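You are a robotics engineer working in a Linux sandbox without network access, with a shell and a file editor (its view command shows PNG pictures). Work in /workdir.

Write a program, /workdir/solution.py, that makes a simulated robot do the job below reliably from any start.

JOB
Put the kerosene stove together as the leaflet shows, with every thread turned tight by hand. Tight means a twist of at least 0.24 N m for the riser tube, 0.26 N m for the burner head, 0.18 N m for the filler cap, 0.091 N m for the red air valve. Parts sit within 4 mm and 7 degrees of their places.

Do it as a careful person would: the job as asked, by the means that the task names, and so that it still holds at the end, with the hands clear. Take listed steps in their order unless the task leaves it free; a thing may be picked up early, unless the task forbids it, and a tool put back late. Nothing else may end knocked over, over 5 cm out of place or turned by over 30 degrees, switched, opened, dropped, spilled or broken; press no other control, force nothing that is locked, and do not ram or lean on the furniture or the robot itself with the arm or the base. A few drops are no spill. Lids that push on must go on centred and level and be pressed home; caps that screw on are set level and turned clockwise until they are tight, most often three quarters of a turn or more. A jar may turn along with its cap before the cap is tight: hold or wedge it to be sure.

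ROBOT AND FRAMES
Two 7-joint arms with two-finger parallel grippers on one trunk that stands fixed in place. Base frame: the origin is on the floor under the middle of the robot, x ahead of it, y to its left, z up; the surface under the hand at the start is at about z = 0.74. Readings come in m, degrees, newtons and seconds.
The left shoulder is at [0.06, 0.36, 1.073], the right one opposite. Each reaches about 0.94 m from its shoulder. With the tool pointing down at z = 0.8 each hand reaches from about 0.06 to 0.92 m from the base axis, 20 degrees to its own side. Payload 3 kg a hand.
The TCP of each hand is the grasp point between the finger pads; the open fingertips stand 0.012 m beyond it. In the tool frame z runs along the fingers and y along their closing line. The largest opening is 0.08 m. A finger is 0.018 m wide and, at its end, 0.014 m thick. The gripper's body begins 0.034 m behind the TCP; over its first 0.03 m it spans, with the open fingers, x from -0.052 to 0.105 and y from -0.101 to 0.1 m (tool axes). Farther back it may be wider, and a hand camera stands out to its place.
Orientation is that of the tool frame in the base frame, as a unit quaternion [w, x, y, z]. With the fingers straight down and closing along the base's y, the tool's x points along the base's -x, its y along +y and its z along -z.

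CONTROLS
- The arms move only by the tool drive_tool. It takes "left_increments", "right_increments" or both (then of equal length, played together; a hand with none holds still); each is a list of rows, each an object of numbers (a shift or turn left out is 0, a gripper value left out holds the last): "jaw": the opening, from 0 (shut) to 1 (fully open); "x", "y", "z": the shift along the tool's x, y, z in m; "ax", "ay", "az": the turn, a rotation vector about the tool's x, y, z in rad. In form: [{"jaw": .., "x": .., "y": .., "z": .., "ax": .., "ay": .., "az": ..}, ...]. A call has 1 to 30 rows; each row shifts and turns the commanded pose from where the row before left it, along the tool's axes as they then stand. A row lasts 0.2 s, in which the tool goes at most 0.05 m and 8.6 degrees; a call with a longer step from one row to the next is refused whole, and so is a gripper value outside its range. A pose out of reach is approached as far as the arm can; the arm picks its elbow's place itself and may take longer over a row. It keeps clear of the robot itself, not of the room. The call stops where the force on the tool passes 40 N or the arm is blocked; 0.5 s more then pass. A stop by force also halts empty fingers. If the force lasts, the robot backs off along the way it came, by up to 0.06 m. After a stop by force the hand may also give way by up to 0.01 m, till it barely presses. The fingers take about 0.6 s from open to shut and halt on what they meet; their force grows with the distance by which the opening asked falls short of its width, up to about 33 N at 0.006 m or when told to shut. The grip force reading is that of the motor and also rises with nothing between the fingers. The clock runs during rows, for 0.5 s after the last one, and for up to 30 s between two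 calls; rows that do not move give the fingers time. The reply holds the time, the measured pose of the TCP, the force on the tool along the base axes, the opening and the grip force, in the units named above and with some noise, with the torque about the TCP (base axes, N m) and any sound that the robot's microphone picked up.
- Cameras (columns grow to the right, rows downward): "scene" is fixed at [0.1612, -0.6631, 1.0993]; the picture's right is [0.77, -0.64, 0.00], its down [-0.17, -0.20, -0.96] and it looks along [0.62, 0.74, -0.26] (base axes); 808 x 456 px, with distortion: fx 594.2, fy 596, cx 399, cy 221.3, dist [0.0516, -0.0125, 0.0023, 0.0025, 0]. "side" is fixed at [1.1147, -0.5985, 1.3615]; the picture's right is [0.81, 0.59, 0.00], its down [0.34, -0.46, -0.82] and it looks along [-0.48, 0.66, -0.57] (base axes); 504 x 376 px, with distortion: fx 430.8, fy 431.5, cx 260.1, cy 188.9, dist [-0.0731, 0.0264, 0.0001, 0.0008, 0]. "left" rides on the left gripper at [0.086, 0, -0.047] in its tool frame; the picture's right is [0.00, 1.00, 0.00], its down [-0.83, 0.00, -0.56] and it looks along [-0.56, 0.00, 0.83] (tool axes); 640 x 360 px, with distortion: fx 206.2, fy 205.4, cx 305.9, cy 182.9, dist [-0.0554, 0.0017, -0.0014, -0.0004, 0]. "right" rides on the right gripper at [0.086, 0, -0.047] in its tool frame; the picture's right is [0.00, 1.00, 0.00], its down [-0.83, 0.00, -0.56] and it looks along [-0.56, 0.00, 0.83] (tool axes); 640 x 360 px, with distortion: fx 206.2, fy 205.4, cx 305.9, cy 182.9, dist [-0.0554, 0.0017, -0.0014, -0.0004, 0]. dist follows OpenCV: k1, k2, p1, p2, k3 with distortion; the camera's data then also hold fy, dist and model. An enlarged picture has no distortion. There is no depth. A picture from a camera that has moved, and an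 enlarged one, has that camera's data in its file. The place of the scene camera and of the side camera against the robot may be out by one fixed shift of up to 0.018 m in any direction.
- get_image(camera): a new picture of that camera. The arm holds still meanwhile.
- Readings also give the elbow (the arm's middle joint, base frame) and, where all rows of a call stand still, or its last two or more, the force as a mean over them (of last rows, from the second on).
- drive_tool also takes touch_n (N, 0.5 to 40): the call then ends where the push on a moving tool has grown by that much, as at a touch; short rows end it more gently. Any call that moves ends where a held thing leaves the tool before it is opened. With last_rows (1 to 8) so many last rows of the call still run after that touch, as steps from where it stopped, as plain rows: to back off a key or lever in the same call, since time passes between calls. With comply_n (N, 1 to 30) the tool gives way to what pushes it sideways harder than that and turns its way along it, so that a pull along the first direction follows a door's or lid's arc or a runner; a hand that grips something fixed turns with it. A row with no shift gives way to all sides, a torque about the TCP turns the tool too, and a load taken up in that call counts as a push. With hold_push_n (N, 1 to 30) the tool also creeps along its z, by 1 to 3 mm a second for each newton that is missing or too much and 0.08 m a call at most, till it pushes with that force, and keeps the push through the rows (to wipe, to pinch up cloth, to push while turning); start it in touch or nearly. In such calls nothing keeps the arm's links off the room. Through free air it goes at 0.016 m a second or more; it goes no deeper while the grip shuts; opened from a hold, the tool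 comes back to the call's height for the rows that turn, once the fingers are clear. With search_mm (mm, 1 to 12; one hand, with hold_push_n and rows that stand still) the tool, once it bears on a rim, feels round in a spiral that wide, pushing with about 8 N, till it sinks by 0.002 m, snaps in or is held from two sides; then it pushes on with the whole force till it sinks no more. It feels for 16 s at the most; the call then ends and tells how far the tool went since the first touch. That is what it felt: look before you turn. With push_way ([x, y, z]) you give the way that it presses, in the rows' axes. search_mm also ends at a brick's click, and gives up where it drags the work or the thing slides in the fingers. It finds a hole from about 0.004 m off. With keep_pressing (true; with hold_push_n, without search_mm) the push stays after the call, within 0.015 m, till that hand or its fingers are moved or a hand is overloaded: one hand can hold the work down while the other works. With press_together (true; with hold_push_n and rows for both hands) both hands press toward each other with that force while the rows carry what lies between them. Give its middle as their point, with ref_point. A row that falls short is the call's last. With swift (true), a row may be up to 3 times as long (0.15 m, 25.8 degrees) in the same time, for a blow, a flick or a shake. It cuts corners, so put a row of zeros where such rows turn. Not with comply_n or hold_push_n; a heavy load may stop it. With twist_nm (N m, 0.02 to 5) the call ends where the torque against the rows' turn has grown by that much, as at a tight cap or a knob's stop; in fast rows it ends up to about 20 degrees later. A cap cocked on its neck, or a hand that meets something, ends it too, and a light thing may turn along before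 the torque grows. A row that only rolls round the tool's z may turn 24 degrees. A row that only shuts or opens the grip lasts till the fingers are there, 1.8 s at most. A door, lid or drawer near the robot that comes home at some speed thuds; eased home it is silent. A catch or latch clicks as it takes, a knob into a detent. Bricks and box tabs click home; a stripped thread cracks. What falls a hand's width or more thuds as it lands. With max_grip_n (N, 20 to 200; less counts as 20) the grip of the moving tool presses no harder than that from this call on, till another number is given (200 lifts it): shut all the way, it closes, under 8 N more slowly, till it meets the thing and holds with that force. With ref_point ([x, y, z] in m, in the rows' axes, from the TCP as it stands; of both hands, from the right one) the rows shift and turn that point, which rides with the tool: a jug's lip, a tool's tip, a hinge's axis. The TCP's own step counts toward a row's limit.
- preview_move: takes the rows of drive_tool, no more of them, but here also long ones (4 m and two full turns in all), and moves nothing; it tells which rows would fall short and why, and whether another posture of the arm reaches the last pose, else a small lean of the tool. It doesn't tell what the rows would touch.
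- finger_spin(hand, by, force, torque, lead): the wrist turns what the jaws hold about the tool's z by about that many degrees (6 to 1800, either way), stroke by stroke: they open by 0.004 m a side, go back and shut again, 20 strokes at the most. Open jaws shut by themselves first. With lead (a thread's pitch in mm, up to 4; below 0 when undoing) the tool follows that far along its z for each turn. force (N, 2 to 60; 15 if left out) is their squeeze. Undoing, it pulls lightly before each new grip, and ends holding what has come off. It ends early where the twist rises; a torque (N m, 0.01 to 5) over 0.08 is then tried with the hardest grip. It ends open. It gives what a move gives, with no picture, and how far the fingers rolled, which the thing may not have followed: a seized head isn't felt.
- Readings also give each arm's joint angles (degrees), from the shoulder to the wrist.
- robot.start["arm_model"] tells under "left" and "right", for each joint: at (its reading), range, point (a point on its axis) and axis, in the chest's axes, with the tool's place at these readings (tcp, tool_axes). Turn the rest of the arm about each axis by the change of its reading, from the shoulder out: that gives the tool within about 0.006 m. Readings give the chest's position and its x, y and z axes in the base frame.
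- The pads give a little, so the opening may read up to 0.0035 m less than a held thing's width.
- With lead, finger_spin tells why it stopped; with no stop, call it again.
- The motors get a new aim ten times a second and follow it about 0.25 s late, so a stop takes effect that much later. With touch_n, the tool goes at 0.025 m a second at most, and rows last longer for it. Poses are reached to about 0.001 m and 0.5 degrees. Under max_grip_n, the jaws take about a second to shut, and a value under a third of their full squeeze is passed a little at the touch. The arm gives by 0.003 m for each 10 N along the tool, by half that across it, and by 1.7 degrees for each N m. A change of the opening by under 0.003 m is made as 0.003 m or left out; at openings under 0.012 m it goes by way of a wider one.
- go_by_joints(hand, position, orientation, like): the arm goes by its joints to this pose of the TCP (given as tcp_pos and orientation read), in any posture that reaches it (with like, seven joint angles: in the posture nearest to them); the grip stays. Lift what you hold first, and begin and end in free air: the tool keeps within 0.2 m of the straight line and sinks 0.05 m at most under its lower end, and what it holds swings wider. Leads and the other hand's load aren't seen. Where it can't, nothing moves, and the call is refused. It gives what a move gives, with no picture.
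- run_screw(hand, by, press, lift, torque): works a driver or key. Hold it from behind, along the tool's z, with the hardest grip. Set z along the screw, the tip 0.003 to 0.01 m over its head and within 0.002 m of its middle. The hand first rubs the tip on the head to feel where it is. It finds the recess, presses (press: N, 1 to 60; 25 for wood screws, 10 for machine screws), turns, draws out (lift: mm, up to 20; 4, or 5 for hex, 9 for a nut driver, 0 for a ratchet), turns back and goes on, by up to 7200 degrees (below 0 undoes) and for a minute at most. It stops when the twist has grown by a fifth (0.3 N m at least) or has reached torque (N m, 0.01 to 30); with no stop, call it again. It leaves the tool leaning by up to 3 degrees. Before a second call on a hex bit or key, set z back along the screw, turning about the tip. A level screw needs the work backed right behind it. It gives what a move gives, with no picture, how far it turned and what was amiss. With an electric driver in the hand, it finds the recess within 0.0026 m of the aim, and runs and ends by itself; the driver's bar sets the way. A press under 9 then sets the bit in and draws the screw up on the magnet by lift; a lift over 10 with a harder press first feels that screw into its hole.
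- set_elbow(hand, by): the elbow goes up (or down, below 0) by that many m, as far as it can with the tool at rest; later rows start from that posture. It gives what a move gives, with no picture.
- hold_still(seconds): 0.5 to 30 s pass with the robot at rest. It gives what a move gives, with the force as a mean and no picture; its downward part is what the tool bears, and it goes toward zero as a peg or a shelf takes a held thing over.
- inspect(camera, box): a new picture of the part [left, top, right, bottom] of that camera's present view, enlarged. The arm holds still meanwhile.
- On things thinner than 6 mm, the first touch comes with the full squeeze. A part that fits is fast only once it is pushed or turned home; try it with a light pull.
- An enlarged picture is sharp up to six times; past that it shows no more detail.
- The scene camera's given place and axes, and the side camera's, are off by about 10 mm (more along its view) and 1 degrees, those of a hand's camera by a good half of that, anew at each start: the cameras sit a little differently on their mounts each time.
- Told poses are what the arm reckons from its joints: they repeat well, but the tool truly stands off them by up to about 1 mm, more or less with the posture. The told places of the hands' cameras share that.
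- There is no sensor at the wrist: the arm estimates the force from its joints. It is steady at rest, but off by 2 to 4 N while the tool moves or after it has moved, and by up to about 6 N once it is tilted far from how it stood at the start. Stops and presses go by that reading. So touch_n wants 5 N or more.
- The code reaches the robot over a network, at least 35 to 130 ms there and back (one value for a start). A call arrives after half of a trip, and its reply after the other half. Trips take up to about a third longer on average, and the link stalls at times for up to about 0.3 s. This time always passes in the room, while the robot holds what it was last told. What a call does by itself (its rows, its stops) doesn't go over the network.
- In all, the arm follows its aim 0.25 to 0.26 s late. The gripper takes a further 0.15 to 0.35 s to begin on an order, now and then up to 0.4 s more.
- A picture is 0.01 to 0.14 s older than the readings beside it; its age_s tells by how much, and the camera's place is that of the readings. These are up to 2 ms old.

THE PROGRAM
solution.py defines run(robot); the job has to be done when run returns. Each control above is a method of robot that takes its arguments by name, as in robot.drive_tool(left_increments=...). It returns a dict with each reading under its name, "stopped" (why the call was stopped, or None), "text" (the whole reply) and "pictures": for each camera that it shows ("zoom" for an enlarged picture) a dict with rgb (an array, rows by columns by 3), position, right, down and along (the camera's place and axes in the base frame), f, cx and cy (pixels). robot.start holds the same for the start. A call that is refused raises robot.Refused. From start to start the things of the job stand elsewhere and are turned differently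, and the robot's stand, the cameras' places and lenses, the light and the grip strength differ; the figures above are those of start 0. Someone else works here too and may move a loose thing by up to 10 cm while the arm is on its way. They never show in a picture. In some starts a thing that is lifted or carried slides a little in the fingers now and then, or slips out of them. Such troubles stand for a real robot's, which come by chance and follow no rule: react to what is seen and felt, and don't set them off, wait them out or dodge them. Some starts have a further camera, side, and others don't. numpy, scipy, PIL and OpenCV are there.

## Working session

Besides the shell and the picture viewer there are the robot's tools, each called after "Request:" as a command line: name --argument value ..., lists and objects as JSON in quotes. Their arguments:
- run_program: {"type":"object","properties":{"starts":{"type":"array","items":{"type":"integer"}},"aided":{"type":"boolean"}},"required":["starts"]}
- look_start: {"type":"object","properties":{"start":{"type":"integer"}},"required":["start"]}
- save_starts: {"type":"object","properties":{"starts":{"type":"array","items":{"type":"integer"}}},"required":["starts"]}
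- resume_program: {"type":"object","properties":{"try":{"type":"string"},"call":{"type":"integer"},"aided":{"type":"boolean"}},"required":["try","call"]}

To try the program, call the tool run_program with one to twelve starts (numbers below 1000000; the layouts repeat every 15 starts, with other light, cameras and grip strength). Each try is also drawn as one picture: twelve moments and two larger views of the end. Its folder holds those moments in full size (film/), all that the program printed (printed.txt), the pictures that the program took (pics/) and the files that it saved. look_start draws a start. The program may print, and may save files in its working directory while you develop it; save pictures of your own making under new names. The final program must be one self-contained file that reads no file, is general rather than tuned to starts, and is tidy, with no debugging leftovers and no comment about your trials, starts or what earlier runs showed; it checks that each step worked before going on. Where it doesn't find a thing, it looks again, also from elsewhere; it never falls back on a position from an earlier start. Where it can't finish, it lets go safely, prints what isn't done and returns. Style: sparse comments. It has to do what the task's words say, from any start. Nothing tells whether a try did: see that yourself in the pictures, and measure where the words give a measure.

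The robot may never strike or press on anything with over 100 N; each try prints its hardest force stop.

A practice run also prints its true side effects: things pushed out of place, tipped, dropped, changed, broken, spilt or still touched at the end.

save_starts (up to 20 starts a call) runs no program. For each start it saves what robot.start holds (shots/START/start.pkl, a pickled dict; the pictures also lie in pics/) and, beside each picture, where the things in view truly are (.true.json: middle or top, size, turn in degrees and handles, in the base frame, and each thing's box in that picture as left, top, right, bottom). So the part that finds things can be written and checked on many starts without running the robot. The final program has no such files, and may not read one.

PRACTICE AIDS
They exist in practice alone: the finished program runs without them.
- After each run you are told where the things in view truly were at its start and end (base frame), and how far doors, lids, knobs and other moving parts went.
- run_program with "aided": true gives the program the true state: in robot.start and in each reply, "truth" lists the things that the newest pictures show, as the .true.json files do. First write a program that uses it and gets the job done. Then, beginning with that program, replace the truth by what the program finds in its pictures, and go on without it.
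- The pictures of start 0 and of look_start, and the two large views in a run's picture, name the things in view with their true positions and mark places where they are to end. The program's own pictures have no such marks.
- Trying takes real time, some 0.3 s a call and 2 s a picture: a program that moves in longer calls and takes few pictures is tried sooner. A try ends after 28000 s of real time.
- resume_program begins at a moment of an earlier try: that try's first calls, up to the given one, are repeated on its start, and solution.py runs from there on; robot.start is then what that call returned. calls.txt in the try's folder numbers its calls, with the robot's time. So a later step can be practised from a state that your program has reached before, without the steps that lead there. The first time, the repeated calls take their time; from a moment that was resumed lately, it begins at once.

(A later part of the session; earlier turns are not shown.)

```bash
cd /workdir && cp -r src bak/src_037wip && cat src/h_plan.py
```

```text
# ---------------------------------------------------------------- choosing grasps and ways

TURNS = np.arange(24) * 15 * DEG
PAD_MIDDLE, PAD_HALF = 3.2 * MM, 7.8 * MM
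STAND_OFF = 0.07
PALM_SWEEP = 0.13  # how far from its axis a turning hand needs room
BERTHS = np.array([1, 2.5, 4.5, 9, 16, 26]) * MM
HAND = ((slice(0, 6), 4 * MM, 0), (slice(6, 11), 10 * MM, 2), (slice(11, 13), 14 * MM, 3))  # boxes, spacing of points, berth
MARGINS = np.concatenate([[BERTHS[berth]] * (boxes.stop - boxes.start) for boxes, _, berth in HAND])

Grasp = collections.namedtuple('Grasp', 'cost G width pitch kind')
Transfer = collections.namedtuple('Transfer', 'cost arm grasp source goal pick place', defaults=[None] * 6)
NO_TRANSFER = Transfer(np.inf)
FIST = Grasp(0, EYE, -12 * MM, 0, None)  # shut even when ajar


def ajar(width):
    return min(width + 12 * MM, FULL_OPENING)


def backing(T):
    """The way in which the open hand comes to a pose and leaves it."""
    return unit(EZ - T[..., :3, 2])


def over_table(tools, opening):
    """How far the hand is above the table, beyond its margins."""
    boxes, up = hand_boxes(opening), tools[..., 2, :3]
    lowest = up @ boxes.mean(2).T - np.abs(up) @ np.ptp(boxes, axis=2).T / 2
    return tools[..., 2, 3] - TABLE + (lowest - MARGINS).min(-1)


@functools.lru_cache(32)
def hand_points(opening):
    return [np.concatenate([block('grey', *box).cloud(step) for box in hand_boxes(opening)[boxes] / MM]) for boxes, step, _ in HAND]


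class Relief:
    """Height maps of the table with what is on it, widened by each of the berths."""
    CELL, CORNER, SHAPE = 2 * MM, (0.3, -0.9), (500, 900)

    def __init__(self, cloud):
        heights = np.full(self.SHAPE, TABLE, np.float32)
        np.maximum.at(heights.reshape(-1), self.cells(*cloud.T[:2]), cloud[:, 2].astype(np.float32))
        heights = cv2.morphologyEx(heights, cv2.MORPH_CLOSE, np.ones((7, 7), np.uint8))
        self.maps = [cv2.dilate(heights, disc(round(b / self.CELL))).ravel() + np.float32(b) for b in BERTHS]

    def cells(self, x, y):
        i, j = (np.clip(((v - c) / self.CELL).astype(np.int32), 0, n - 1) for v, c, n in zip((x, y), self.CORNER, self.SHAPE))
        return i * self.SHAPE[1] + j

    def gaps(self, poses, points, berths):
        """For each berth and pose, the least height of the points over the map."""
        x, y, z = np.float32(poses[:, :3]).transpose(1, 0, 2) @ np.float32(np.c_[points, np.ones(len(points))].T)
        cells = self.cells(x, y)
        return np.array([(z - self.maps[b][cells]).min(1) for b in berths])

    def hand_gap(self, tools, opening, berth=0):
        return np.min([self.gaps(tools, points, [max(least, berth)])[0]
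                       for points, (*_, least) in zip(hand_points(round(opening, 3)), HAND)], 0)

    def crowding(self, tools, opening):
        """A cost for how near the hand is to things; infinite where it touches."""
        cost = np.zeros(len(tools))
        for points, (*_, least) in zip(hand_points(round(opening, 3)), HAND):
            gaps = self.gaps(tools, points, range(least, least + 3))
            cost += np.where(gaps[0] < 0, np.inf, [0.3, 0.12] @ np.clip(-gaps[1:] / (3 * MM), 0, 1))
        return cost

    def forearm_gap(self, points, berth=4):
        return (points[..., 2] - self.maps[berth][self.cells(points[..., 0], points[..., 1])]).min(-1)


@functools.lru_cache(None)
def grasps(model, grips, *fixtures):
    """Ways to hold a thing, best first. G is the tool's pose in the thing's frame."""
    out = []
    for rank, (low, high, width, *place) in enumerate(grips):
        frame = spin(place[0] * DEG) @ pose([place[1] * MM, place[2] * MM, 0]) if place else EYE
        cloud = apply(inv(frame), np.concatenate([m.cloud for m in (model, *fixtures)]))
        boxes = hand_boxes(width * MM + 1.6 * MM) + np.r_[[0.5 * MM] * 6, MARGINS[6:]][:, None, None] * [-1, 1]
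        line = np.linspace(low, high, int(high - low) * 2) * MM
        most = {TANK: 10, BLOCK: 30, PAN_RING: 40}.get(model, 180)
        for pitch, e, h in itertools.product(np.arange(-most, most + 1, 10) * DEG, np.array([0, 3, -3, 5, -5, 7, -7, 8.6, -8.6]) * MM,
                                             np.arange(high + 8, max(low - 4, high - 32), -1.5) * MM):
            if e and not 25 * DEG < abs(pitch) < 155 * DEG:
                continue
            G = pose([e, 0, h], aimed(0, pitch))
            reach = np.abs((line[:, None] * EZ - G[:3, 3]) @ G[:3, :3]).max(1)
            length = (reach < PAD_HALF).sum() * 0.5
            G = G @ lift(-PAD_MIDDLE)
            if length < min(4, 0.7 * (high - low)):
                continue
            x, y, z = apply(inv(G), cloud).T
            if not any(((x > x0) & (x < x1) & (y > y0) & (y < y1) & (z > z0) & (z < z1)).any() for (x0, x1), (y0, y1), (z0, z1) in boxes):
                by_wings = model is VALVE and rank  # only upright fingers get down to the wings of the lying valve
                lean = 2.5 * abs(abs(pitch) - 85 * DEG) + 4 * (pitch > 0) if by_wings else abs(pitch)
                _, aside, ahead = apply(inv(G @ MOUNT), -0.04 * EZ)
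                unseen = abs(aside) > 0.88 * ahead or model is LEG and pitch < -50 * DEG  # the seat, by the hand's camera
                cost = (4 / length + 0.5 * (reach.min() / PAD_HALF) ** 2 + lean + 25 * abs(e) + 0.3 * rank * (not place)
                        + 3 * abs(h - high * MM) + 3 * unseen + 0.5 * norm(frame[:2, 3]) / (width * MM))
                out += [Grasp(cost, frame @ spin(a) @ G, width * MM, pitch, (rank, a, pitch)) for a in (0, np.pi)[:1 + bool(place)]]
    return sorted(out, key=lambda g: g.cost)


class Site:
    """Poses of a thing, to be taken from or put at. `way`: the direction in which it leaves them;
    `lean`: how far the hand may lean there."""

    def __init__(self, poses, relief, way=EZ, costs=0.0, lean=63 * DEG):
        self.poses, self.relief, self.way, self.lean = np.array(poses), relief, way, lean
        self.costs = costs + np.zeros(len(poses))
        self.rated = {}

    def off_table(self, some):
        """For each grasp and pose, whether the hand points down and clears the table."""
        tools, widths = self.poses @ np.array([g.G for g in some])[:, None], np.array([g.width for g in some])
        out = tools[..., 2, 2] < -np.cos(self.lean)
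        for width in set(widths):
            out[widths == width] &= over_table(tools[widths == width], ajar(width)) > 0.7 * MM
        return out

    def rate(self, arm, some):
        """For each grasp and pose, the cost of the arm's holding the thing there, and its posture."""
        new = [g for g in some if (arm, id(g)) not in self.rated]
        if new:
            tools = self.poses @ np.array([g.G for g in new])[:, None]
            costs = np.where(self.off_table(new) & arm.chain.may_reach(tools), self.costs, np.inf)
            for g, T, cost in zip(new, tools, costs):
                k = np.flatnonzero(np.isfinite(cost))
                cost[k] += self.relief.crowding(T[k], ajar(g.width))
                for ways in (backing(T), np.tile(self.way, (len(T), 1)))[:1 + (self.way[2] < 0.99)]:
                    for back in (0.025, STAND_OFF):
                        k = np.flatnonzero(np.isfinite(cost))
                        cost[k[self.relief.hand_gap(shifted(T[k], back * ways[k]), ajar(g.width)) < 0]] = np.inf
            q, free = np.zeros((*costs.shape, 7)), np.isfinite(costs)
            if free.any():
                q[free], ok = arm.chain.solve(tools[free])
                q_off, off = arm.chain.follow(shifted(tools[free], 0.04 * self.way), q[free], 8)
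                forearm = np.concatenate([arm.chain.forearm(q[free]), arm.chain.forearm(q_off)], 1)
                ok &= off & (self.relief.forearm_gap(forearm) > 0)
                close = self.relief.forearm_gap(forearm, 5) < 0
                costs[free] += np.where(ok, 0.5 * arm.chain.strain(q[free]) + 0.6 * close, np.inf)
            self.rated.update({(arm, id(g)): rating for g, rating in zip(new, zip(costs, q))})
        return [np.array(column) for column in zip(*(self.rated[arm, id(g)] for g in some))]


def spun(thing, aside=np.zeros(3)):
    """The poses in which a thing looks just as it does."""
    T = shifted(thing.T, aside + EZ * max(thing.sunk, 0))
    if thing.model.folds:
        return [T]
    return [T @ spin(heading(T[2, :2]) * (abs(T[2, 2]) < 0.95) + a) for a in TURNS]


def shortlist(thing, *sites):
    """Of each kind of grasp that clears the table at the sites, the best one and the shallowest one."""
    kinds, some = collections.defaultdict(list), thing.grasps
    for site in sites:
        some = list(itertools.compress(some, site.off_table(some).any(1))) if some else []
    for g in some:
        kinds[g.kind].append(g)
    depth = lambda g: g.G[:3, 3] @ g.G[:3, 2] + 4 * MM * g.cost
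    return list({id(g): g for kind in kinds.values() for g in (kind[0], min(kind, key=depth))}.values())


def transfers(arms, thing, source, goal=None):
    """For each of the source's poses, the cheapest way to take the thing from there to the goal; NO_TRANSFER if none."""
    best, listed = [NO_TRANSFER] * len(source.poses), shortlist(thing, source, goal or source)
    for arm in arms if listed else ():
        some = list(itertools.compress(listed, np.isfinite(source.rate(arm, listed)[0]).any(1)))
        if some:
            (picks, q_pick), (places, q_place) = source.rate(arm, some), (goal or source).rate(arm, some)
            costs = picks + ([g.cost for g in some] + places.min(1) + thing.doubts(arm, some))[:, None]
            for i, k in enumerate(costs.argmin(0)):
                j = places[k].argmin()
                if costs[k, i] < best[i].cost:
                    best[i] = Transfer(costs[k, i], arm, some[k], source.poses[i], (goal or source).poses[j], q_pick[k, i], q_place[k, j])
    return best


def cheapest(options):
    """The option of the least cost, or None."""
    return min((o for o in options if o and np.isfinite(o.cost)), key=lambda o: o.cost, default=None)


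def room_for(transfer):
    """Points that the hand and the forearm pass at both ends of a transfer."""
    hand, out = np.concatenate(hand_points(ajar(transfer.grasp.width))), []
    for T, q in zip([transfer.source, transfer.goal] @ transfer.grasp.G, (transfer.pick, transfer.place)):
        points = np.r_[apply(T, hand), transfer.arm.chain.forearm(q[None])[0]]
        out += [points + backing(T) * back for back in (0, 0.025, STAND_OFF)]
    return underside(np.concatenate(out))


def underside(points):
    points = points[points[:, 2].argsort()]
    return points[np.unique(np.round(points[:, :2] / (7 * MM)), axis=0, return_index=True)[1]]


def resting(thing, rest, spot, tilt=0.0):
    """Poses in which the thing stands at the spot, or from which it drops into that rest; in pairs that look alike."""
    poses = [rot(EX * tilt) @ rest[:3, :3] @ rot(EZ * (a + (not thing.model.folds) * np.pi / 2)) for a in (0, np.pi)]
    poses = [pose(-R @ thing.model.centre * [1, 1, 0] - EZ * (thing.model.cloud @ R[2]).min(), R) for R in poses]
    return [pose(spot) @ spin(a) @ T for a in TURNS for T in poses]


def scrapes(tree, poses, model):
    """Whether a thing that passes through the poses comes close to the tree's points, and closer than it was."""
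    points = sparse(model) @ poses[:, :3, :3].transpose(0, 2, 1) + poses[:, None, :3, 3]
    gaps = tree.query(points, distance_upper_bound=9 * MM)[0].min(1)
    return gaps.min() < gaps[0] - 2 * MM


def pushed(thing, point, way, count=8):
    """The poses that a thing passes when a point of it is pushed that way over the table."""
    poses, step = [thing.T], way / count
    for k in range(count):
        lever = (point + k * step - apply(poses[-1], thing.model.centre)) * [1, 1, 0]
        turn = np.cross(lever, step) / (0.36 * thing.model.radius ** 2 + lever @ lever)
        poses.append(shifted(turned(poses[-1], turn, point + k * step), step))
    return np.array(poses)


def strokes_past(thing):
    """Ways of a leg, held level just over the table, that begin beside the thing and sweep it along."""
    points = apply(thing.T, thing.model.cloud) - thing.middle
    for a, side, past in itertools.product(TURNS, (-1, 1), (0.03, 0.012)):
        across = bearing(a + side * np.pi / 2)
        foot = thing.middle + across * ((points @ across).min() - 11 * MM) + bearing(a) * past
        start = pose([*foot[:2], TABLE + 7 * MM], rot(EZ * (a + np.pi)) @ rot(EY * 86 * DEG))
        for length, turn in itertools.product((0.05, 0.09, 0.13), np.array([0, 25, 50]) * DEG):
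            yield between(start, shifted(turned(start, EZ * side * turn, foot), length * bearing(a + side * (np.pi + turn) / 2)), 8)


def way_gaps(arm, a, b, relief, load, berth):
    """The least gap at each point of the way from posture a to b. `load`: points of what the hand holds."""
    count = int(np.abs((b - a) * [1, 1, 1, 1, 0.5, 0.5, 0.25]).max() / (0.6 * DEG)) + 2
    q = np.linspace(a, b, count)
    tools = arm.chain.forward(q)[0]
    return np.min([relief.hand_gap(tools, arm.opening, berth), relief.gaps(tools, load, [berth])[0],
                   relief.forearm_gap(arm.chain.forearm(q))], 0)


def raised(arm, q, level, relief, load):
    """A posture about over q at that level, with a free way between them; q itself if there is none."""
    T = arm.chain.forward(q[None])[0][0]
    inward = unit((arm.chain.shoulder - T[:3, 3]) * [1, 1, 0])
    asides = [inward * d for d in (0, 0.02, 0.05, 0.09)] + [bearing(a) * 0.04 for a in TURNS[::3]]
    goals = np.array([shifted(T, EZ * (level - T[2, 3]) + aside) for aside in asides])
    found, ok = arm.chain.follow(goals, np.tile(q, (len(goals), 1)))
    for top in found[ok]:
        gaps = way_gaps(arm, q, top, relief, load, 0)
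        if gaps.min() > min(gaps[0] - 2 * MM, 0):
            return top
    return q


def route(arm, q, relief, load):
    """Postures that lead to q: up, across and down, no higher than need be."""
    level = arm.chain.forward(np.array([arm.q, q]))[0][:, 2, 3].max()
    for berth, rise in itertools.product((4, 2), (0, 0.025, 0.05, 0.08, 0.12, 0.17, 0.23, 0.3)):
        a, b = (raised(arm, end, level + rise, relief, load) for end in (arm.q, q))
        if way_gaps(arm, a, b, relief, load, berth).min() > 0:
            return [a, b, q]
    raise Mishap('there is no free way for the arm')
```

```bash
cd /workdir && cat src/i_cell.py
```

```text
# ---------------------------------------------------------------- looking, taking and carrying

LOOKOUTS = [  # hand, place of the tool, yaw and pitch in degrees
    ('left', (0.70, 0.40, 1.09), 0, -10), ('left', (0.68, 0.13, 1.09), 0, -10),
    ('right', (0.68, -0.13, 1.09), 0, -10), ('right', (0.70, -0.40, 1.09), 0, -10),
    ('right', (0.80, -0.28, 1.06), 90, -10), ('right', (0.74, -0.06, 1.07), 180, -20), ('right', (0.58, -0.25, 1.0), 0, -10),
    ('right', (0.72, -0.55, 1.04), 0, 0), ('right', (0.72, -0.05, 1.06), 60, 0),
    ('left', (0.80, 0.28, 1.06), -90, -10), ('left', (0.74, 0.06, 1.07), 180, -20), ('left', (0.58, 0.25, 1.0), 0, -10),
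    ('left', (0.72, 0.58, 1.04), 0, 0), ('left', (0.72, 0.05, 1.06), -60, 0),
]


class Cell:
    """Both arms and the table. One arm works at a time, the other one waits beside the robot."""

    def __init__(self, robot):
        self.world = World()
        readings = dict(robot.start)
        self.arms = {side: Arm(robot, readings, side) for side in ('left', 'right')}
        self.out = set(self.arms.values())
        self.arm = self.arms['left']
        self.unseen = set()  # things that were looked for from everywhere in vain
        self.held = None  # the thing in the working hand
        self.grasp, self.grip, self.width = None, EYE, 0.0  # the planned grasp, the thing's pose in the tool, the opening

    def use(self, arm):
        for other in self.out - {arm}:
            self.arm = other
            self.park()
        self.arm = arm
        self.out.add(arm)

    def park(self):
        goal = pose([0.36, 0.55 * np.sign(self.arm.chain.shoulder[1]), 1.08], aimed(0))
        self.travel(self.arm.chain.solve([goal])[0][0])
        self.out.discard(self.arm)

    def travel(self, q):
        arm = self.arm
        load = apply(self.grip, self.held.model.cloud) if self.held else np.zeros((1, 3))
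        for stop in route(arm, q, Relief(self.world.cloud(self.held)), load):
            end = arm.chain.forward(stop[None])[0][0]
            if end[2, 3] < arm.T[2, 3] - 0.015:
                self.sink(end)
            start = arm.q
            count = int(np.ceil(np.abs((stop - start) * [1, 1, 1, 1, 1, 1, 0.25]).max() / (40 * DEG) - 0.005))
            postures = np.linspace(start, stop, count + 1)[1:]
            for posture, T in zip(postures, arm.chain.forward(postures)[0]):
                if self.held:
                    self.check(arm.trace(posture))
                    dbg('traced', (arm.q - posture) / DEG, (arm.T - T)[:3, 3] / MM)  #D
                if not self.held or np.abs(arm.q - posture).max() > 3 * DEG or norm((arm.T - T)[:3, 3]) > 4 * MM:
                    self.check(arm.go(T, posture))

    def sink(self, goal):
        """Goes down slowly enough to stop at a touch."""
        stopped = self.arm.move(goal, 0.01, touch_n=12)
        if stopped and 'force' in stopped:
            self.arm.move(shifted(self.arm.T, EZ * 0.04), 0.01)
            self.check(stopped)
        self.check(None)

    def reach(self, goal, near):
        """Travels to the pose or, at the end of the arm's reach, nearly there; in a posture like `near`."""
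        inward = unit((self.arm.chain.shoulder - goal[:3, 3]) * [1, 1, 0])
        q, ok = self.arm.chain.follow(np.array([shifted(goal, inward * d * MM) for d in (0, 4, 8, 15)]), np.tile(near, (4, 1)))
        if not ok.any():
            raise Mishap('a pose is out of reach')
        self.travel(q[ok.argmax()])

    def loosened(self):
        return self.held and self.arm.opening < self.width - min(4 * MM, self.width / 2)

    def check(self, stopped):
        thing = self.held
        if self.loosened():
            self.arm.drive(pause(4))
            self.width = self.arm.opening
            dbg('slipped', thing.name, self.width / MM)  #D
            if self.width > 1.2 * MM:
                raise Slip(f'the {thing.name} has turned in the fingers')
            self.held, thing.dropped = None, True
            self.world.forget(thing)
            raise Slip(f'the {thing.name} slipped out of the fingers')
        if stopped:
            raise Bump(f'the arm was stopped: {stopped}')

    def move(self, goal, length=0.03, **options):
        self.check(self.arm.move(goal, length, **options))

    def picture(self, points=None, margin=0.0):
        self.arm.rest()
        view = self.arm.picture(points, margin)
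        self.check(None)
        if self.held:
            self.held.T = view.tool @ self.grip
        return view

    def portrait(self, thing, margin=6 * MM):
        return self.picture(apply(thing.T, thing.model.corners), margin)

    def glance(self):
        """Takes a whole picture, forgets what is no longer where it was and names what is new."""
        world, view = self.world, self.picture()
        if world.leaflet.T is None or len(world.leaflet_views) < 4:
            world.find_leaflet(view)
        table = 1 - grown(view.likeness('table') < 0.3, 1)
        for thing in world.known(self.held, world.leaflet, *world.legs):
            if not thing.base and norm(thing.middle - view.eye) < 0.42 and not thing.missed_at(thing.middle):
                points = sample(view, thing.model, thing.T, 100)[0]
                seen = view.inside(view.project(points)) & ~hidden(points, view.eye, world.solids(thing) + view.blinds)
                bare = 0.75 if thing.model.radius < 0.05 else 0.25
                if seen.sum() > max(0.5 * len(seen), 10) and lookup(view, table, points[seen]).mean() > bare:
                    dbg('gone', thing.name, view=(view, [(thing.model, thing.T)], []))  #D
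                    world.refute(thing)
        self.find_legs()
        tried = []
        while world.doubtful() and len(tried) < 25:
            blob = next((b for b in world.blobs(view) if all(norm(b.mean(0) - p) > 6 * MM for p in tried)), None)
            if blob is None:
                break
            tried.append(blob.mean(0))
            thing = world.learn(self.picture(blob, 0.015 + 0.15 * norm(np.ptp(blob, axis=0))), blob)
            dbg('blob', blob.mean(0)[:2] / MM, len(blob), thing and (thing.name, round(thing.certainty, 2), thing.middle / MM, round(np.arccos(thing.T[2, 2]) / DEG)))  #D
            if thing in world.legs:  # the blob may be only a piece of it
                self.measure(thing, self.portrait(thing, 0.06))
            elif thing and thing.T[2, 2] < -0.9:
                self.measure(thing, self.portrait(thing, 0.015))
        return view

    def find_legs(self):
        """Looks for missing legs in their holes in the block."""
        world = self.world
        for leg, slot in zip(world.legs, SLOTS):
            if leg.local is None and world.block.T is not None and self.arm.sees(world.block.middle):
                leg.base, leg.local = world.block, slot
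                if not self.measure(leg, self.portrait(leg, 0.02), 0.35):
                    world.forget(leg)

    def tour(self, lookouts):
        """Takes a hand to one lookout after another, as long as it is asked to."""
        for side, place, yaw, pitch in lookouts:
            arm = self.arms[side]
            q, ok = arm.chain.solve([pose(place, aimed(yaw * DEG, pitch * DEG))])
            if ok[0] and (arm is self.arm or not self.held):
                self.use(arm)
                self.travel(q[0])
                if not self.held and arm.opening < 0.07:
                    arm.jaw(FULL_OPENING)
                yield self.glance()

    def nearest_lookouts(self):
        return sorted(LOOKOUTS, key=lambda lookout: lookout[0] != self.arm.side)

    def survey(self, wanted, at_least=0):
        """Looks at the table from one place after another until all is found. Only the wanted things have to be."""
        found = lambda: all(t.T is not None for t in wanted) and self.unseen.issuperset(self.world.missing())
        if not at_least and found():
            return
        for k, _ in enumerate(self.tour(LOOKOUTS if at_least else self.nearest_lookouts()), 1):
            if k >= at_least and found():
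                return
        for thing in self.world.missing():
            if thing not in (*self.unseen, *self.world.things[:3]) and not self.held:
                self.hunt(thing)
        self.unseen = set(self.world.missing())
        for thing in wanted:
            if thing.T is None:
                raise Mishap(f'the {thing.name} is not to be seen')

    def hunt(self, part):
        """Looks for a part that may lean or lie on something: by the stove, by the block and at what is unexplained."""
        world, part.dropped = self.world, True
        for whole in self.tour(self.nearest_lookouts()):
            places = [np.concatenate([apply(t.T, t.model.corners) for t in world.group(big)])
                      for big in (world.tank, world.block) if big.T is not None]
            places += [b for b in world.blobs(whole) if any(norm(b.mean(0) - a.chain.shoulder) < 1 for a in self.arms.values())][:3]
            for points in places:
                if part.T is None and self.arm.sees(points.mean(0)):
                    view = self.picture(points, 0.01 + 0.6 * part.model.radius)
                    T, edges = world.explore(view, part, tumbled(view, part.model, points[:, 2].max()), view.size / 2)
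                    if edges > 0.33:
                        part.T = T
                        with contextlib.suppress(Mishap):
                            self.look_at(apply(T, part.model.corners), part)
                        if not self.measure(part, self.portrait(part, 0.015), 0.33):
                            world.forget(part)
                        break
            if part.T is not None:
                return

    def look_at(self, points, *skip):
        """Takes an empty hand to where its camera has a clear view of the points."""
        relief, others = Relief(self.world.cloud()), self.world.solids(*skip)
        tools = np.array([pose(points.mean(0) + EZ * height - bearing(a) * back, aimed(a))
                          for height, back in ((0.09, 0), (0.14, 0), (0.21, 0), (0.16, 0.17)) for a in TURNS])
        costs = [3 * hidden(points, apply(T, MOUNT[:3, 3]), others).mean() + 5 * np.abs(T[:3, 3] - points.mean(0)).sum() for T in tools]
        costs += np.where(relief.hand_gap(tools, FULL_OPENING, 3) > 0, 0, np.inf) + 0.5 * (tools[:, :3, 0] @ self.arm.T[:3, 0] > 0.7)
        options = []
        for arm in self.arms.values():
            q, ok = arm.chain.solve(tools)
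            total = np.where(ok & (relief.forearm_gap(arm.chain.forearm(q)) > 0), costs + arm.chain.strain(q), np.inf)
            options.append(Transfer(total.min() + 0.3 * (arm is not self.arm), arm, pick=q[total.argmin()]))
        best = cheapest(options)
        if not best:
            raise Mishap('there is no place to look from')
        self.use(best.arm)
        self.travel(best.pick)
        self.arm.jaw(FULL_OPENING)

    def measure(self, thing, view, least=0.22):
        """Fits a thing that stands by itself to a close picture. False if it is not there."""
        others, model = self.world.solids(thing), thing.model
        tilt = 0.02 if thing in (self.world.tank, *self.world.legs) else 0.004 if thing.upright else 0.015
        guesses = [turned(thing.T, EZ * a * DEG, thing.middle) for a in ((0, -3, 3) if model.folds or not thing.upright else (0,))]
        guesses = leaning(thing.T) if thing.base is self.world.block else thing.rolled(guesses)
        slack = [6 * MM, 6 * MM, 1 * MM, tilt, tilt, 0.1]
        T, edges = locate([view], model, guesses, [7 * MM, 7 * MM, 0], slack, others)
        fits = [(T, edges)]
        if thing.dropped and not thing.base:
            fits.append(self.world.explore(view, thing, [thing.T], [0.012 / view.pixel_size(thing.middle)] * 2))
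        if (thing.dropped or not thing.upright) and not thing.base and thing.lookalikes():
            fits.append(locate([view], model, thing.lookalikes(), [0.012, 0.012, 0], slack, others))
        evidence = [edges * np.sqrt(len(outline(view, model, T, others)[0])) for T, edges in fits]
        len(fits) > 1 and dbg('rivals', [round(e, 2) for _, e in fits], np.array(evidence))  #D
        T, edges = fits[np.argmax(np.r_[1.12 * evidence[0], evidence[1:]])]
        colours = colour_fit(view, model, T, others)[1]
        dbg('measure', thing.name, round(edges, 2), round(colours, 2), (apply(T, model.centre) - thing.middle) / MM, T[:3, 3] / MM, view=(view, [(model, T)], others))  #D
        if edges < least or colours < (0.3 if edges < 0.55 else 0.15):
            return False
        thing.T = spun_like(T, thing.T) if not model.folds or model is VALVE and abs(T[2, 2]) < 0.5 else T
        thing.certainty = max(thing.certainty, edges + 0.5 * colours + 0.6)
        return True

    def look_again(self, thing):
        if not self.measure(thing, self.portrait(thing, 10 * MM + 0.4 * thing.model.radius * thing.dropped)):
            base = thing.base
            self.world.refute(thing)
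            self.world.forget(base or thing)
            raise Mishap(f'the {thing.name} is not where it should be')

    def take(self, thing, transfer):
        """Looks at the thing from close by and grips it."""
        arm, grasp, world = transfer.arm, transfer.grasp, self.world
        dbg('take', thing.name, arm.side, round(transfer.cost, 2), 'pitch', round(grasp.pitch / DEG), grasp.G[:3, 3] / MM, 'lean', round(np.arccos(-(transfer.source @ grasp.G)[2, 2]) / DEG), round(np.arccos(-(transfer.goal @ grasp.G)[2, 2]) / DEG), 'goal', transfer.goal[:3, 3] / MM, round(np.arccos(transfer.goal[2, 2]) / DEG))  #D
        self.use(arm)
        self.unseen.discard(thing)
        thing.T = transfer.source
        goal = thing.T @ grasp.G
        self.reach(shifted(goal, backing(goal) * STAND_OFF), transfer.pick)
        arm.jaw(ajar(grasp.width))
        before = {t: t.middle for t in world.known()}
        self.glance()
        if any(t.T is None or norm(t.middle - p) > 0.012 for t, p in before.items()):
            raise Mishap('something on the table has moved')
        self.look_again(thing)
        if norm(thing.middle - before[thing]) > 0.02 or angle_between(thing.T[:3, 2], transfer.source[:3, 2]) > 20 * DEG:
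            raise Mishap(f'the {thing.name} lies otherwise than it seemed to')
        goal = thing.T @ grasp.G
        thing.failures[arm.side, grasp.kind] += 1
        self.close_on(thing, grasp, shifted(goal, EZ * max(-over_table(goal, arm.opening), 0)))
        thing.failures[arm.side, grasp.kind] -= 1
        thing.attach(None)
        self.held, self.grasp, self.width = thing, grasp, arm.opening
        self.grip = inv(arm.T) @ thing.T
        self.grip = shifted(self.grip, -EY * (self.grip @ grasp.G @ lift(PAD_MIDDLE))[1, 3])

    def close_on(self, thing, grasp, goal):
        arm, near = self.arm, shifted(goal, backing(goal) * 0.028)
        self.move(near, 0.02)
        arm.settle(near, 0.8 * MM)
        arm.move(goal, 4 * MM, touch_n=7)
        dbg('at grasp', (arm.T - goal)[:3, 3] / MM, arm.read('ft_force'))  #D
        if norm((arm.T - goal)[:3, 3]) > 3 * MM:
            arm.move(shifted(goal, backing(goal) * STAND_OFF))
            raise Mishap(f'the fingers met something beside the {thing.name}')
        arm.settle(goal, 0.6 * MM)
        if thing.model is VALVE and over_table(goal, arm.opening) < 4 * MM:
            self.feel_table()
        arm.jaw(0)
        dbg('gripped', round(arm.opening / MM, 1), round(grasp.width / MM, 1), arm.read('grip_force'), arm.read('ft_force'))  #D
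        if not -4 * MM < arm.opening - grasp.width < 2.5 * MM:
            self.let_go(grasp.width)
            raise Mishap(f'the grip on the {thing.name} failed')

    def feel_table(self):
        """Brings the fingertips down to just over the table."""
        arm = self.arm
        arm.move(shifted(arm.T, -EZ * (over_table(arm.T, arm.opening) + 4.5 * MM)), 0.5 * MM, touch_n=5)
        arm.drive(pause(2))
        dbg('table', round(over_table(arm.T, arm.opening) / MM + 1, 1), arm.read('ft_force'))  #D

    def withdraw(self, way):
        """Draws the held thing away from where it stood; lets go of it if it is caught there."""
        arm = self.arm
        self.move(shifted(arm.T, unit(way) * 2 * MM))
        stopped = arm.move(shifted(arm.T, way), 5 * MM, touch_n=11)
        self.check(None)
        if stopped and 'force' in stopped:
            thing = self.held
            arm.move(shifted(arm.T, -way), 2 * MM, touch_n=11)
            self.let_go(self.grasp.width)
            self.world.forget(thing)
            raise Mishap(f'the {thing.name} is caught')

    def pick_up(self, thing, transfer):
        """Takes a part and lifts it the freest way."""
        in_block = thing.base is self.world.block
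        self.take(thing, transfer)
        if in_block:  # a leaning leg would jam and take the block along
            self.move(turned(self.arm.T, swing(thing.T[:3, 2], EZ), apply(thing.T, 0.01 * EZ)), 5 * MM)
        ways = [EZ] + [unit(EZ + bearing(a) * out) for out in (0.5, 1) for a in TURNS[::3]] * thing.dropped
        tree, points = cKDTree(self.world.cloud(thing)), apply(thing.T, thing.model.cloud)
        room = lambda way: sum(min(tree.query(points + way * d)[0].min(), 8 * MM) for d in (0.01, 0.02, 0.03, 0.04))
        self.withdraw(0.04 * max(ways, key=room))

    def let_go(self, width, way=None):
        arm = self.arm
        if self.held:
            self.held.T, self.held = arm.T @ self.grip, None
        arm.jaw(min(width + 4 * MM, FULL_OPENING))
        arm.jaw(ajar(width))
        arm.move(shifted(arm.T, (backing(arm.T) if way is None else way) * STAND_OFF), 0.015)

    def measure_grip(self):
        """Fits the held thing to a picture: it may have slid in the fingers."""
        thing, model = self.held, self.held.model
        thing.T = self.arm.T @ self.grip
        views = [self.portrait(thing, 8 * MM)]
        if model is LEG:
            views.append(self.picture(apply(thing.T, [0 * EZ, 0.02 * EZ]), 0.015))
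        others, tool = self.world.solids(thing), views[0].tool
        slack, pads = [2 * MM, 0.5 * MM, 2 * MM, 0.01, 0.03, 0.01], apply(tool, EZ * PAD_MIDDLE)
        if model is VALVE:  # too small to tell its distance by its size
            T, edges = locate(views, model, thing.rolled([thing.T]), [3 * MM, 0, 0], [*slack[:2], 0.06 * MM, *slack[3:]], others, tool[:3, :3])
        else:
            T, edges = locate(views, model, [thing.T], [2 * MM, 0, 2 * MM], slack, others, tool[:3, :3])
        swung = [turned(thing.T, tool[:3, 1] * a, pads) for a in np.arange(-8, 9) * min(4 * DEG, 2.5 * MM / model.radius)]
        far, far_edges = locate(views, model, thing.rolled(swung), [9 * MM, 0, 9 * MM], slack, others, tool[:3, :3])
        near_edges = edges  #D
        if far_edges > edges + 0.06:
            T, edges = far, far_edges
        if edges < 0.3:
            view = self.picture([pads], norm(apply(thing.T, model.corners) - pads).max())
            swung = [turned(thing.T, tool[:3, 1] * a, pads) for a in np.arange(-120, 121, 3) * DEG]
            far, far_edges = explore(view, model, swung, [0.012 / view.pixel_size(pads)] * 2, others)
            dbg('swung?', round(edges, 2), round(far_edges, 2), view=(view, [(model, far)], others))  #D
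            T, edges = (far, far_edges) if far_edges > max(edges + 0.1, 0.35) else (T, edges)
        T = spun_like(T, thing.T) if model is VALVE else T
        grip = inv(tool) @ T
        dbg('in hand', thing.name, round(near_edges, 2), round(far_edges, 2), (grip - self.grip)[:3, 3] / MM, rotvec(grip[:3, :3] @ self.grip[:3, :3].T) / DEG, view=(views[0], [(model, T)], others))  #D
        if edges < 0.2:
            raise Mishap(f'the {thing.name} is not to be made out in the hand')
        thing.T, self.grip = T, grip

    def set_down(self, goal, near):
        """Carries the held thing to a pose on the table and leaves it there."""
        arm, thing = self.arm, self.held
        self.reach(shifted(goal @ inv(self.grip), EZ * 0.03), near)
        with contextlib.suppress(Mishap):
            self.measure_grip()
        self.check(None)
        goal = goal @ inv(self.grip)
        lowest = min(apply(goal @ self.grip, thing.model.cloud)[:, 2].min() - TABLE, over_table(goal, ajar(self.width)))
        self.move(shifted(goal, EZ * (5 * MM - lowest)), 0.01)
        arm.move(shifted(goal, EZ * (-1.5 * MM - lowest)), 1.5 * MM, touch_n=5)
        dbg('set down', round((arm.T - goal)[2, 3] / MM + lowest / MM, 1), arm.read('ft_force'))  #D
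        self.let_go(self.grasp.width)
        rest = min(thing.rests, key=lambda T: abs(np.arccos(T[2, 2]) - np.arccos(thing.T[2, 2])))
        up = unit(thing.T[2, :3] * [1, 1, 0] if abs(rest[2, 2]) < 0.99 else EX) * norm(rest[2, :2]) + EZ * rest[2, 2]
        T = turned(thing.T, swing(thing.T[:3, :3] @ up, EZ), thing.T[:3, 3])
        thing.T = pose([*T[:2, 3], TABLE + rest[2, 3]], T[:3, :3])
        self.look_again(thing)

    def onto(self, seat):
        """The tool's pose that takes the held part onto the seat with the least turn."""
        part = self.held
        R = rot(swing(part.T[:3, 2], seat[:3, 2])) @ part.T[:3, :3]
        if part is self.world.ring:
            R = R @ rot(EZ * wrap(heading(R.T @ seat[:3, 0]), 2 * np.pi / 3))
        return pose(seat[:3, 3], R) @ inv(self.grip)

    def insert(self, step, goal, retried=False):
        """Puts the held part on its seat, or on the start of its thread. False if it doesn't go there."""
        arm, axis, foot = self.arm, (goal @ self.grip)[:3, 2], self.grip[:3, 3]
        way, half = (-axis @ goal[:3, :3]).tolist(), (step.depth - step.travel) / 2
        short = lambda: apply(arm.T - goal, foot) @ axis
        above = shifted(goal, axis * (2 * half + 3 * MM))
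        self.move(above, 0.01, about=foot)
        arm.settle(above, 0.25 * MM, foot)
        dbg('above', apply(arm.T - above, foot) / MM, arm.read('ft_force'))  #D
        if step.part is self.world.valve:  # a push would tip it out of the grip on its wings
            arm.move(shifted(goal, axis * MM), 0.5 * MM, touch_n=5, wait=2)
            dbg('inserted', round(short() / MM, 1), apply(arm.T - goal, foot) / MM, arm.read('ft_force'))  #D
            return self.loosened() or short() < (3.2 if retried else 1.9) * MM
        arm.move(shifted(goal, -axis * 6 * MM), 1.2 * MM, touch_n=7)
        arm.drive(pause(3))
        dbg('inserted', round(short() / MM, 1), apply(arm.T - goal, foot) / MM, arm.read('ft_force'))  #D
        if short() > (5 if step.part is self.world.strainer else 2.5) * MM and not self.loosened():
            arm.drive(pause(2), hold_push_n=10, search_mm=3, push_way=way)
            dbg('searched', round(short() / MM, 1), apply(arm.T - goal, foot) / MM, arm.read('ft_force'), arm.readings['text'].split('clock')[0])  #D
        if 2 * MM < short() < half and not step.travel and step.part is not self.world.strainer:
            arm.drive(pause(6), hold_push_n=20, push_way=way)
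            arm.drive(pause(2), hold_push_n=3, push_way=way)
            dbg('pressed', round(short() / MM, 1), arm.read('ft_force'))  #D
        return self.loosened() or -3.5 * MM < short() < half

    def drag(self, thing, transfer):
        """Moves the tank or the block just over the table's top."""
        arm, clearance = transfer.arm, (3 if thing is self.world.tank else 1) * MM
        self.take(thing, transfer)
        try:
            for up in [shifted(arm.T, EZ * (clearance + thing.sunk))] * 3:
                self.move(up, 2 * MM, wait=2)
            dbg('lifted', (arm.T - up)[2, 3] / MM, arm.read('ft_force'))  #D
            goal = transfer.goal @ inv(self.grip)
            self.move(shifted(goal, EZ * clearance), 5 * MM, turn=2 * DEG, touch_n=18)
            dbg('dragged', (arm.T - goal)[:3, 3] / MM, arm.read('ft_force'))  #D
        finally:
            if self.held:
                arm.move(shifted(arm.T, -EZ * (clearance + 3 * MM)), 1.5 * MM, touch_n=12)
                self.let_go(transfer.grasp.width)
                thing.T = levelled(thing.T)
        self.look_again(thing)
```

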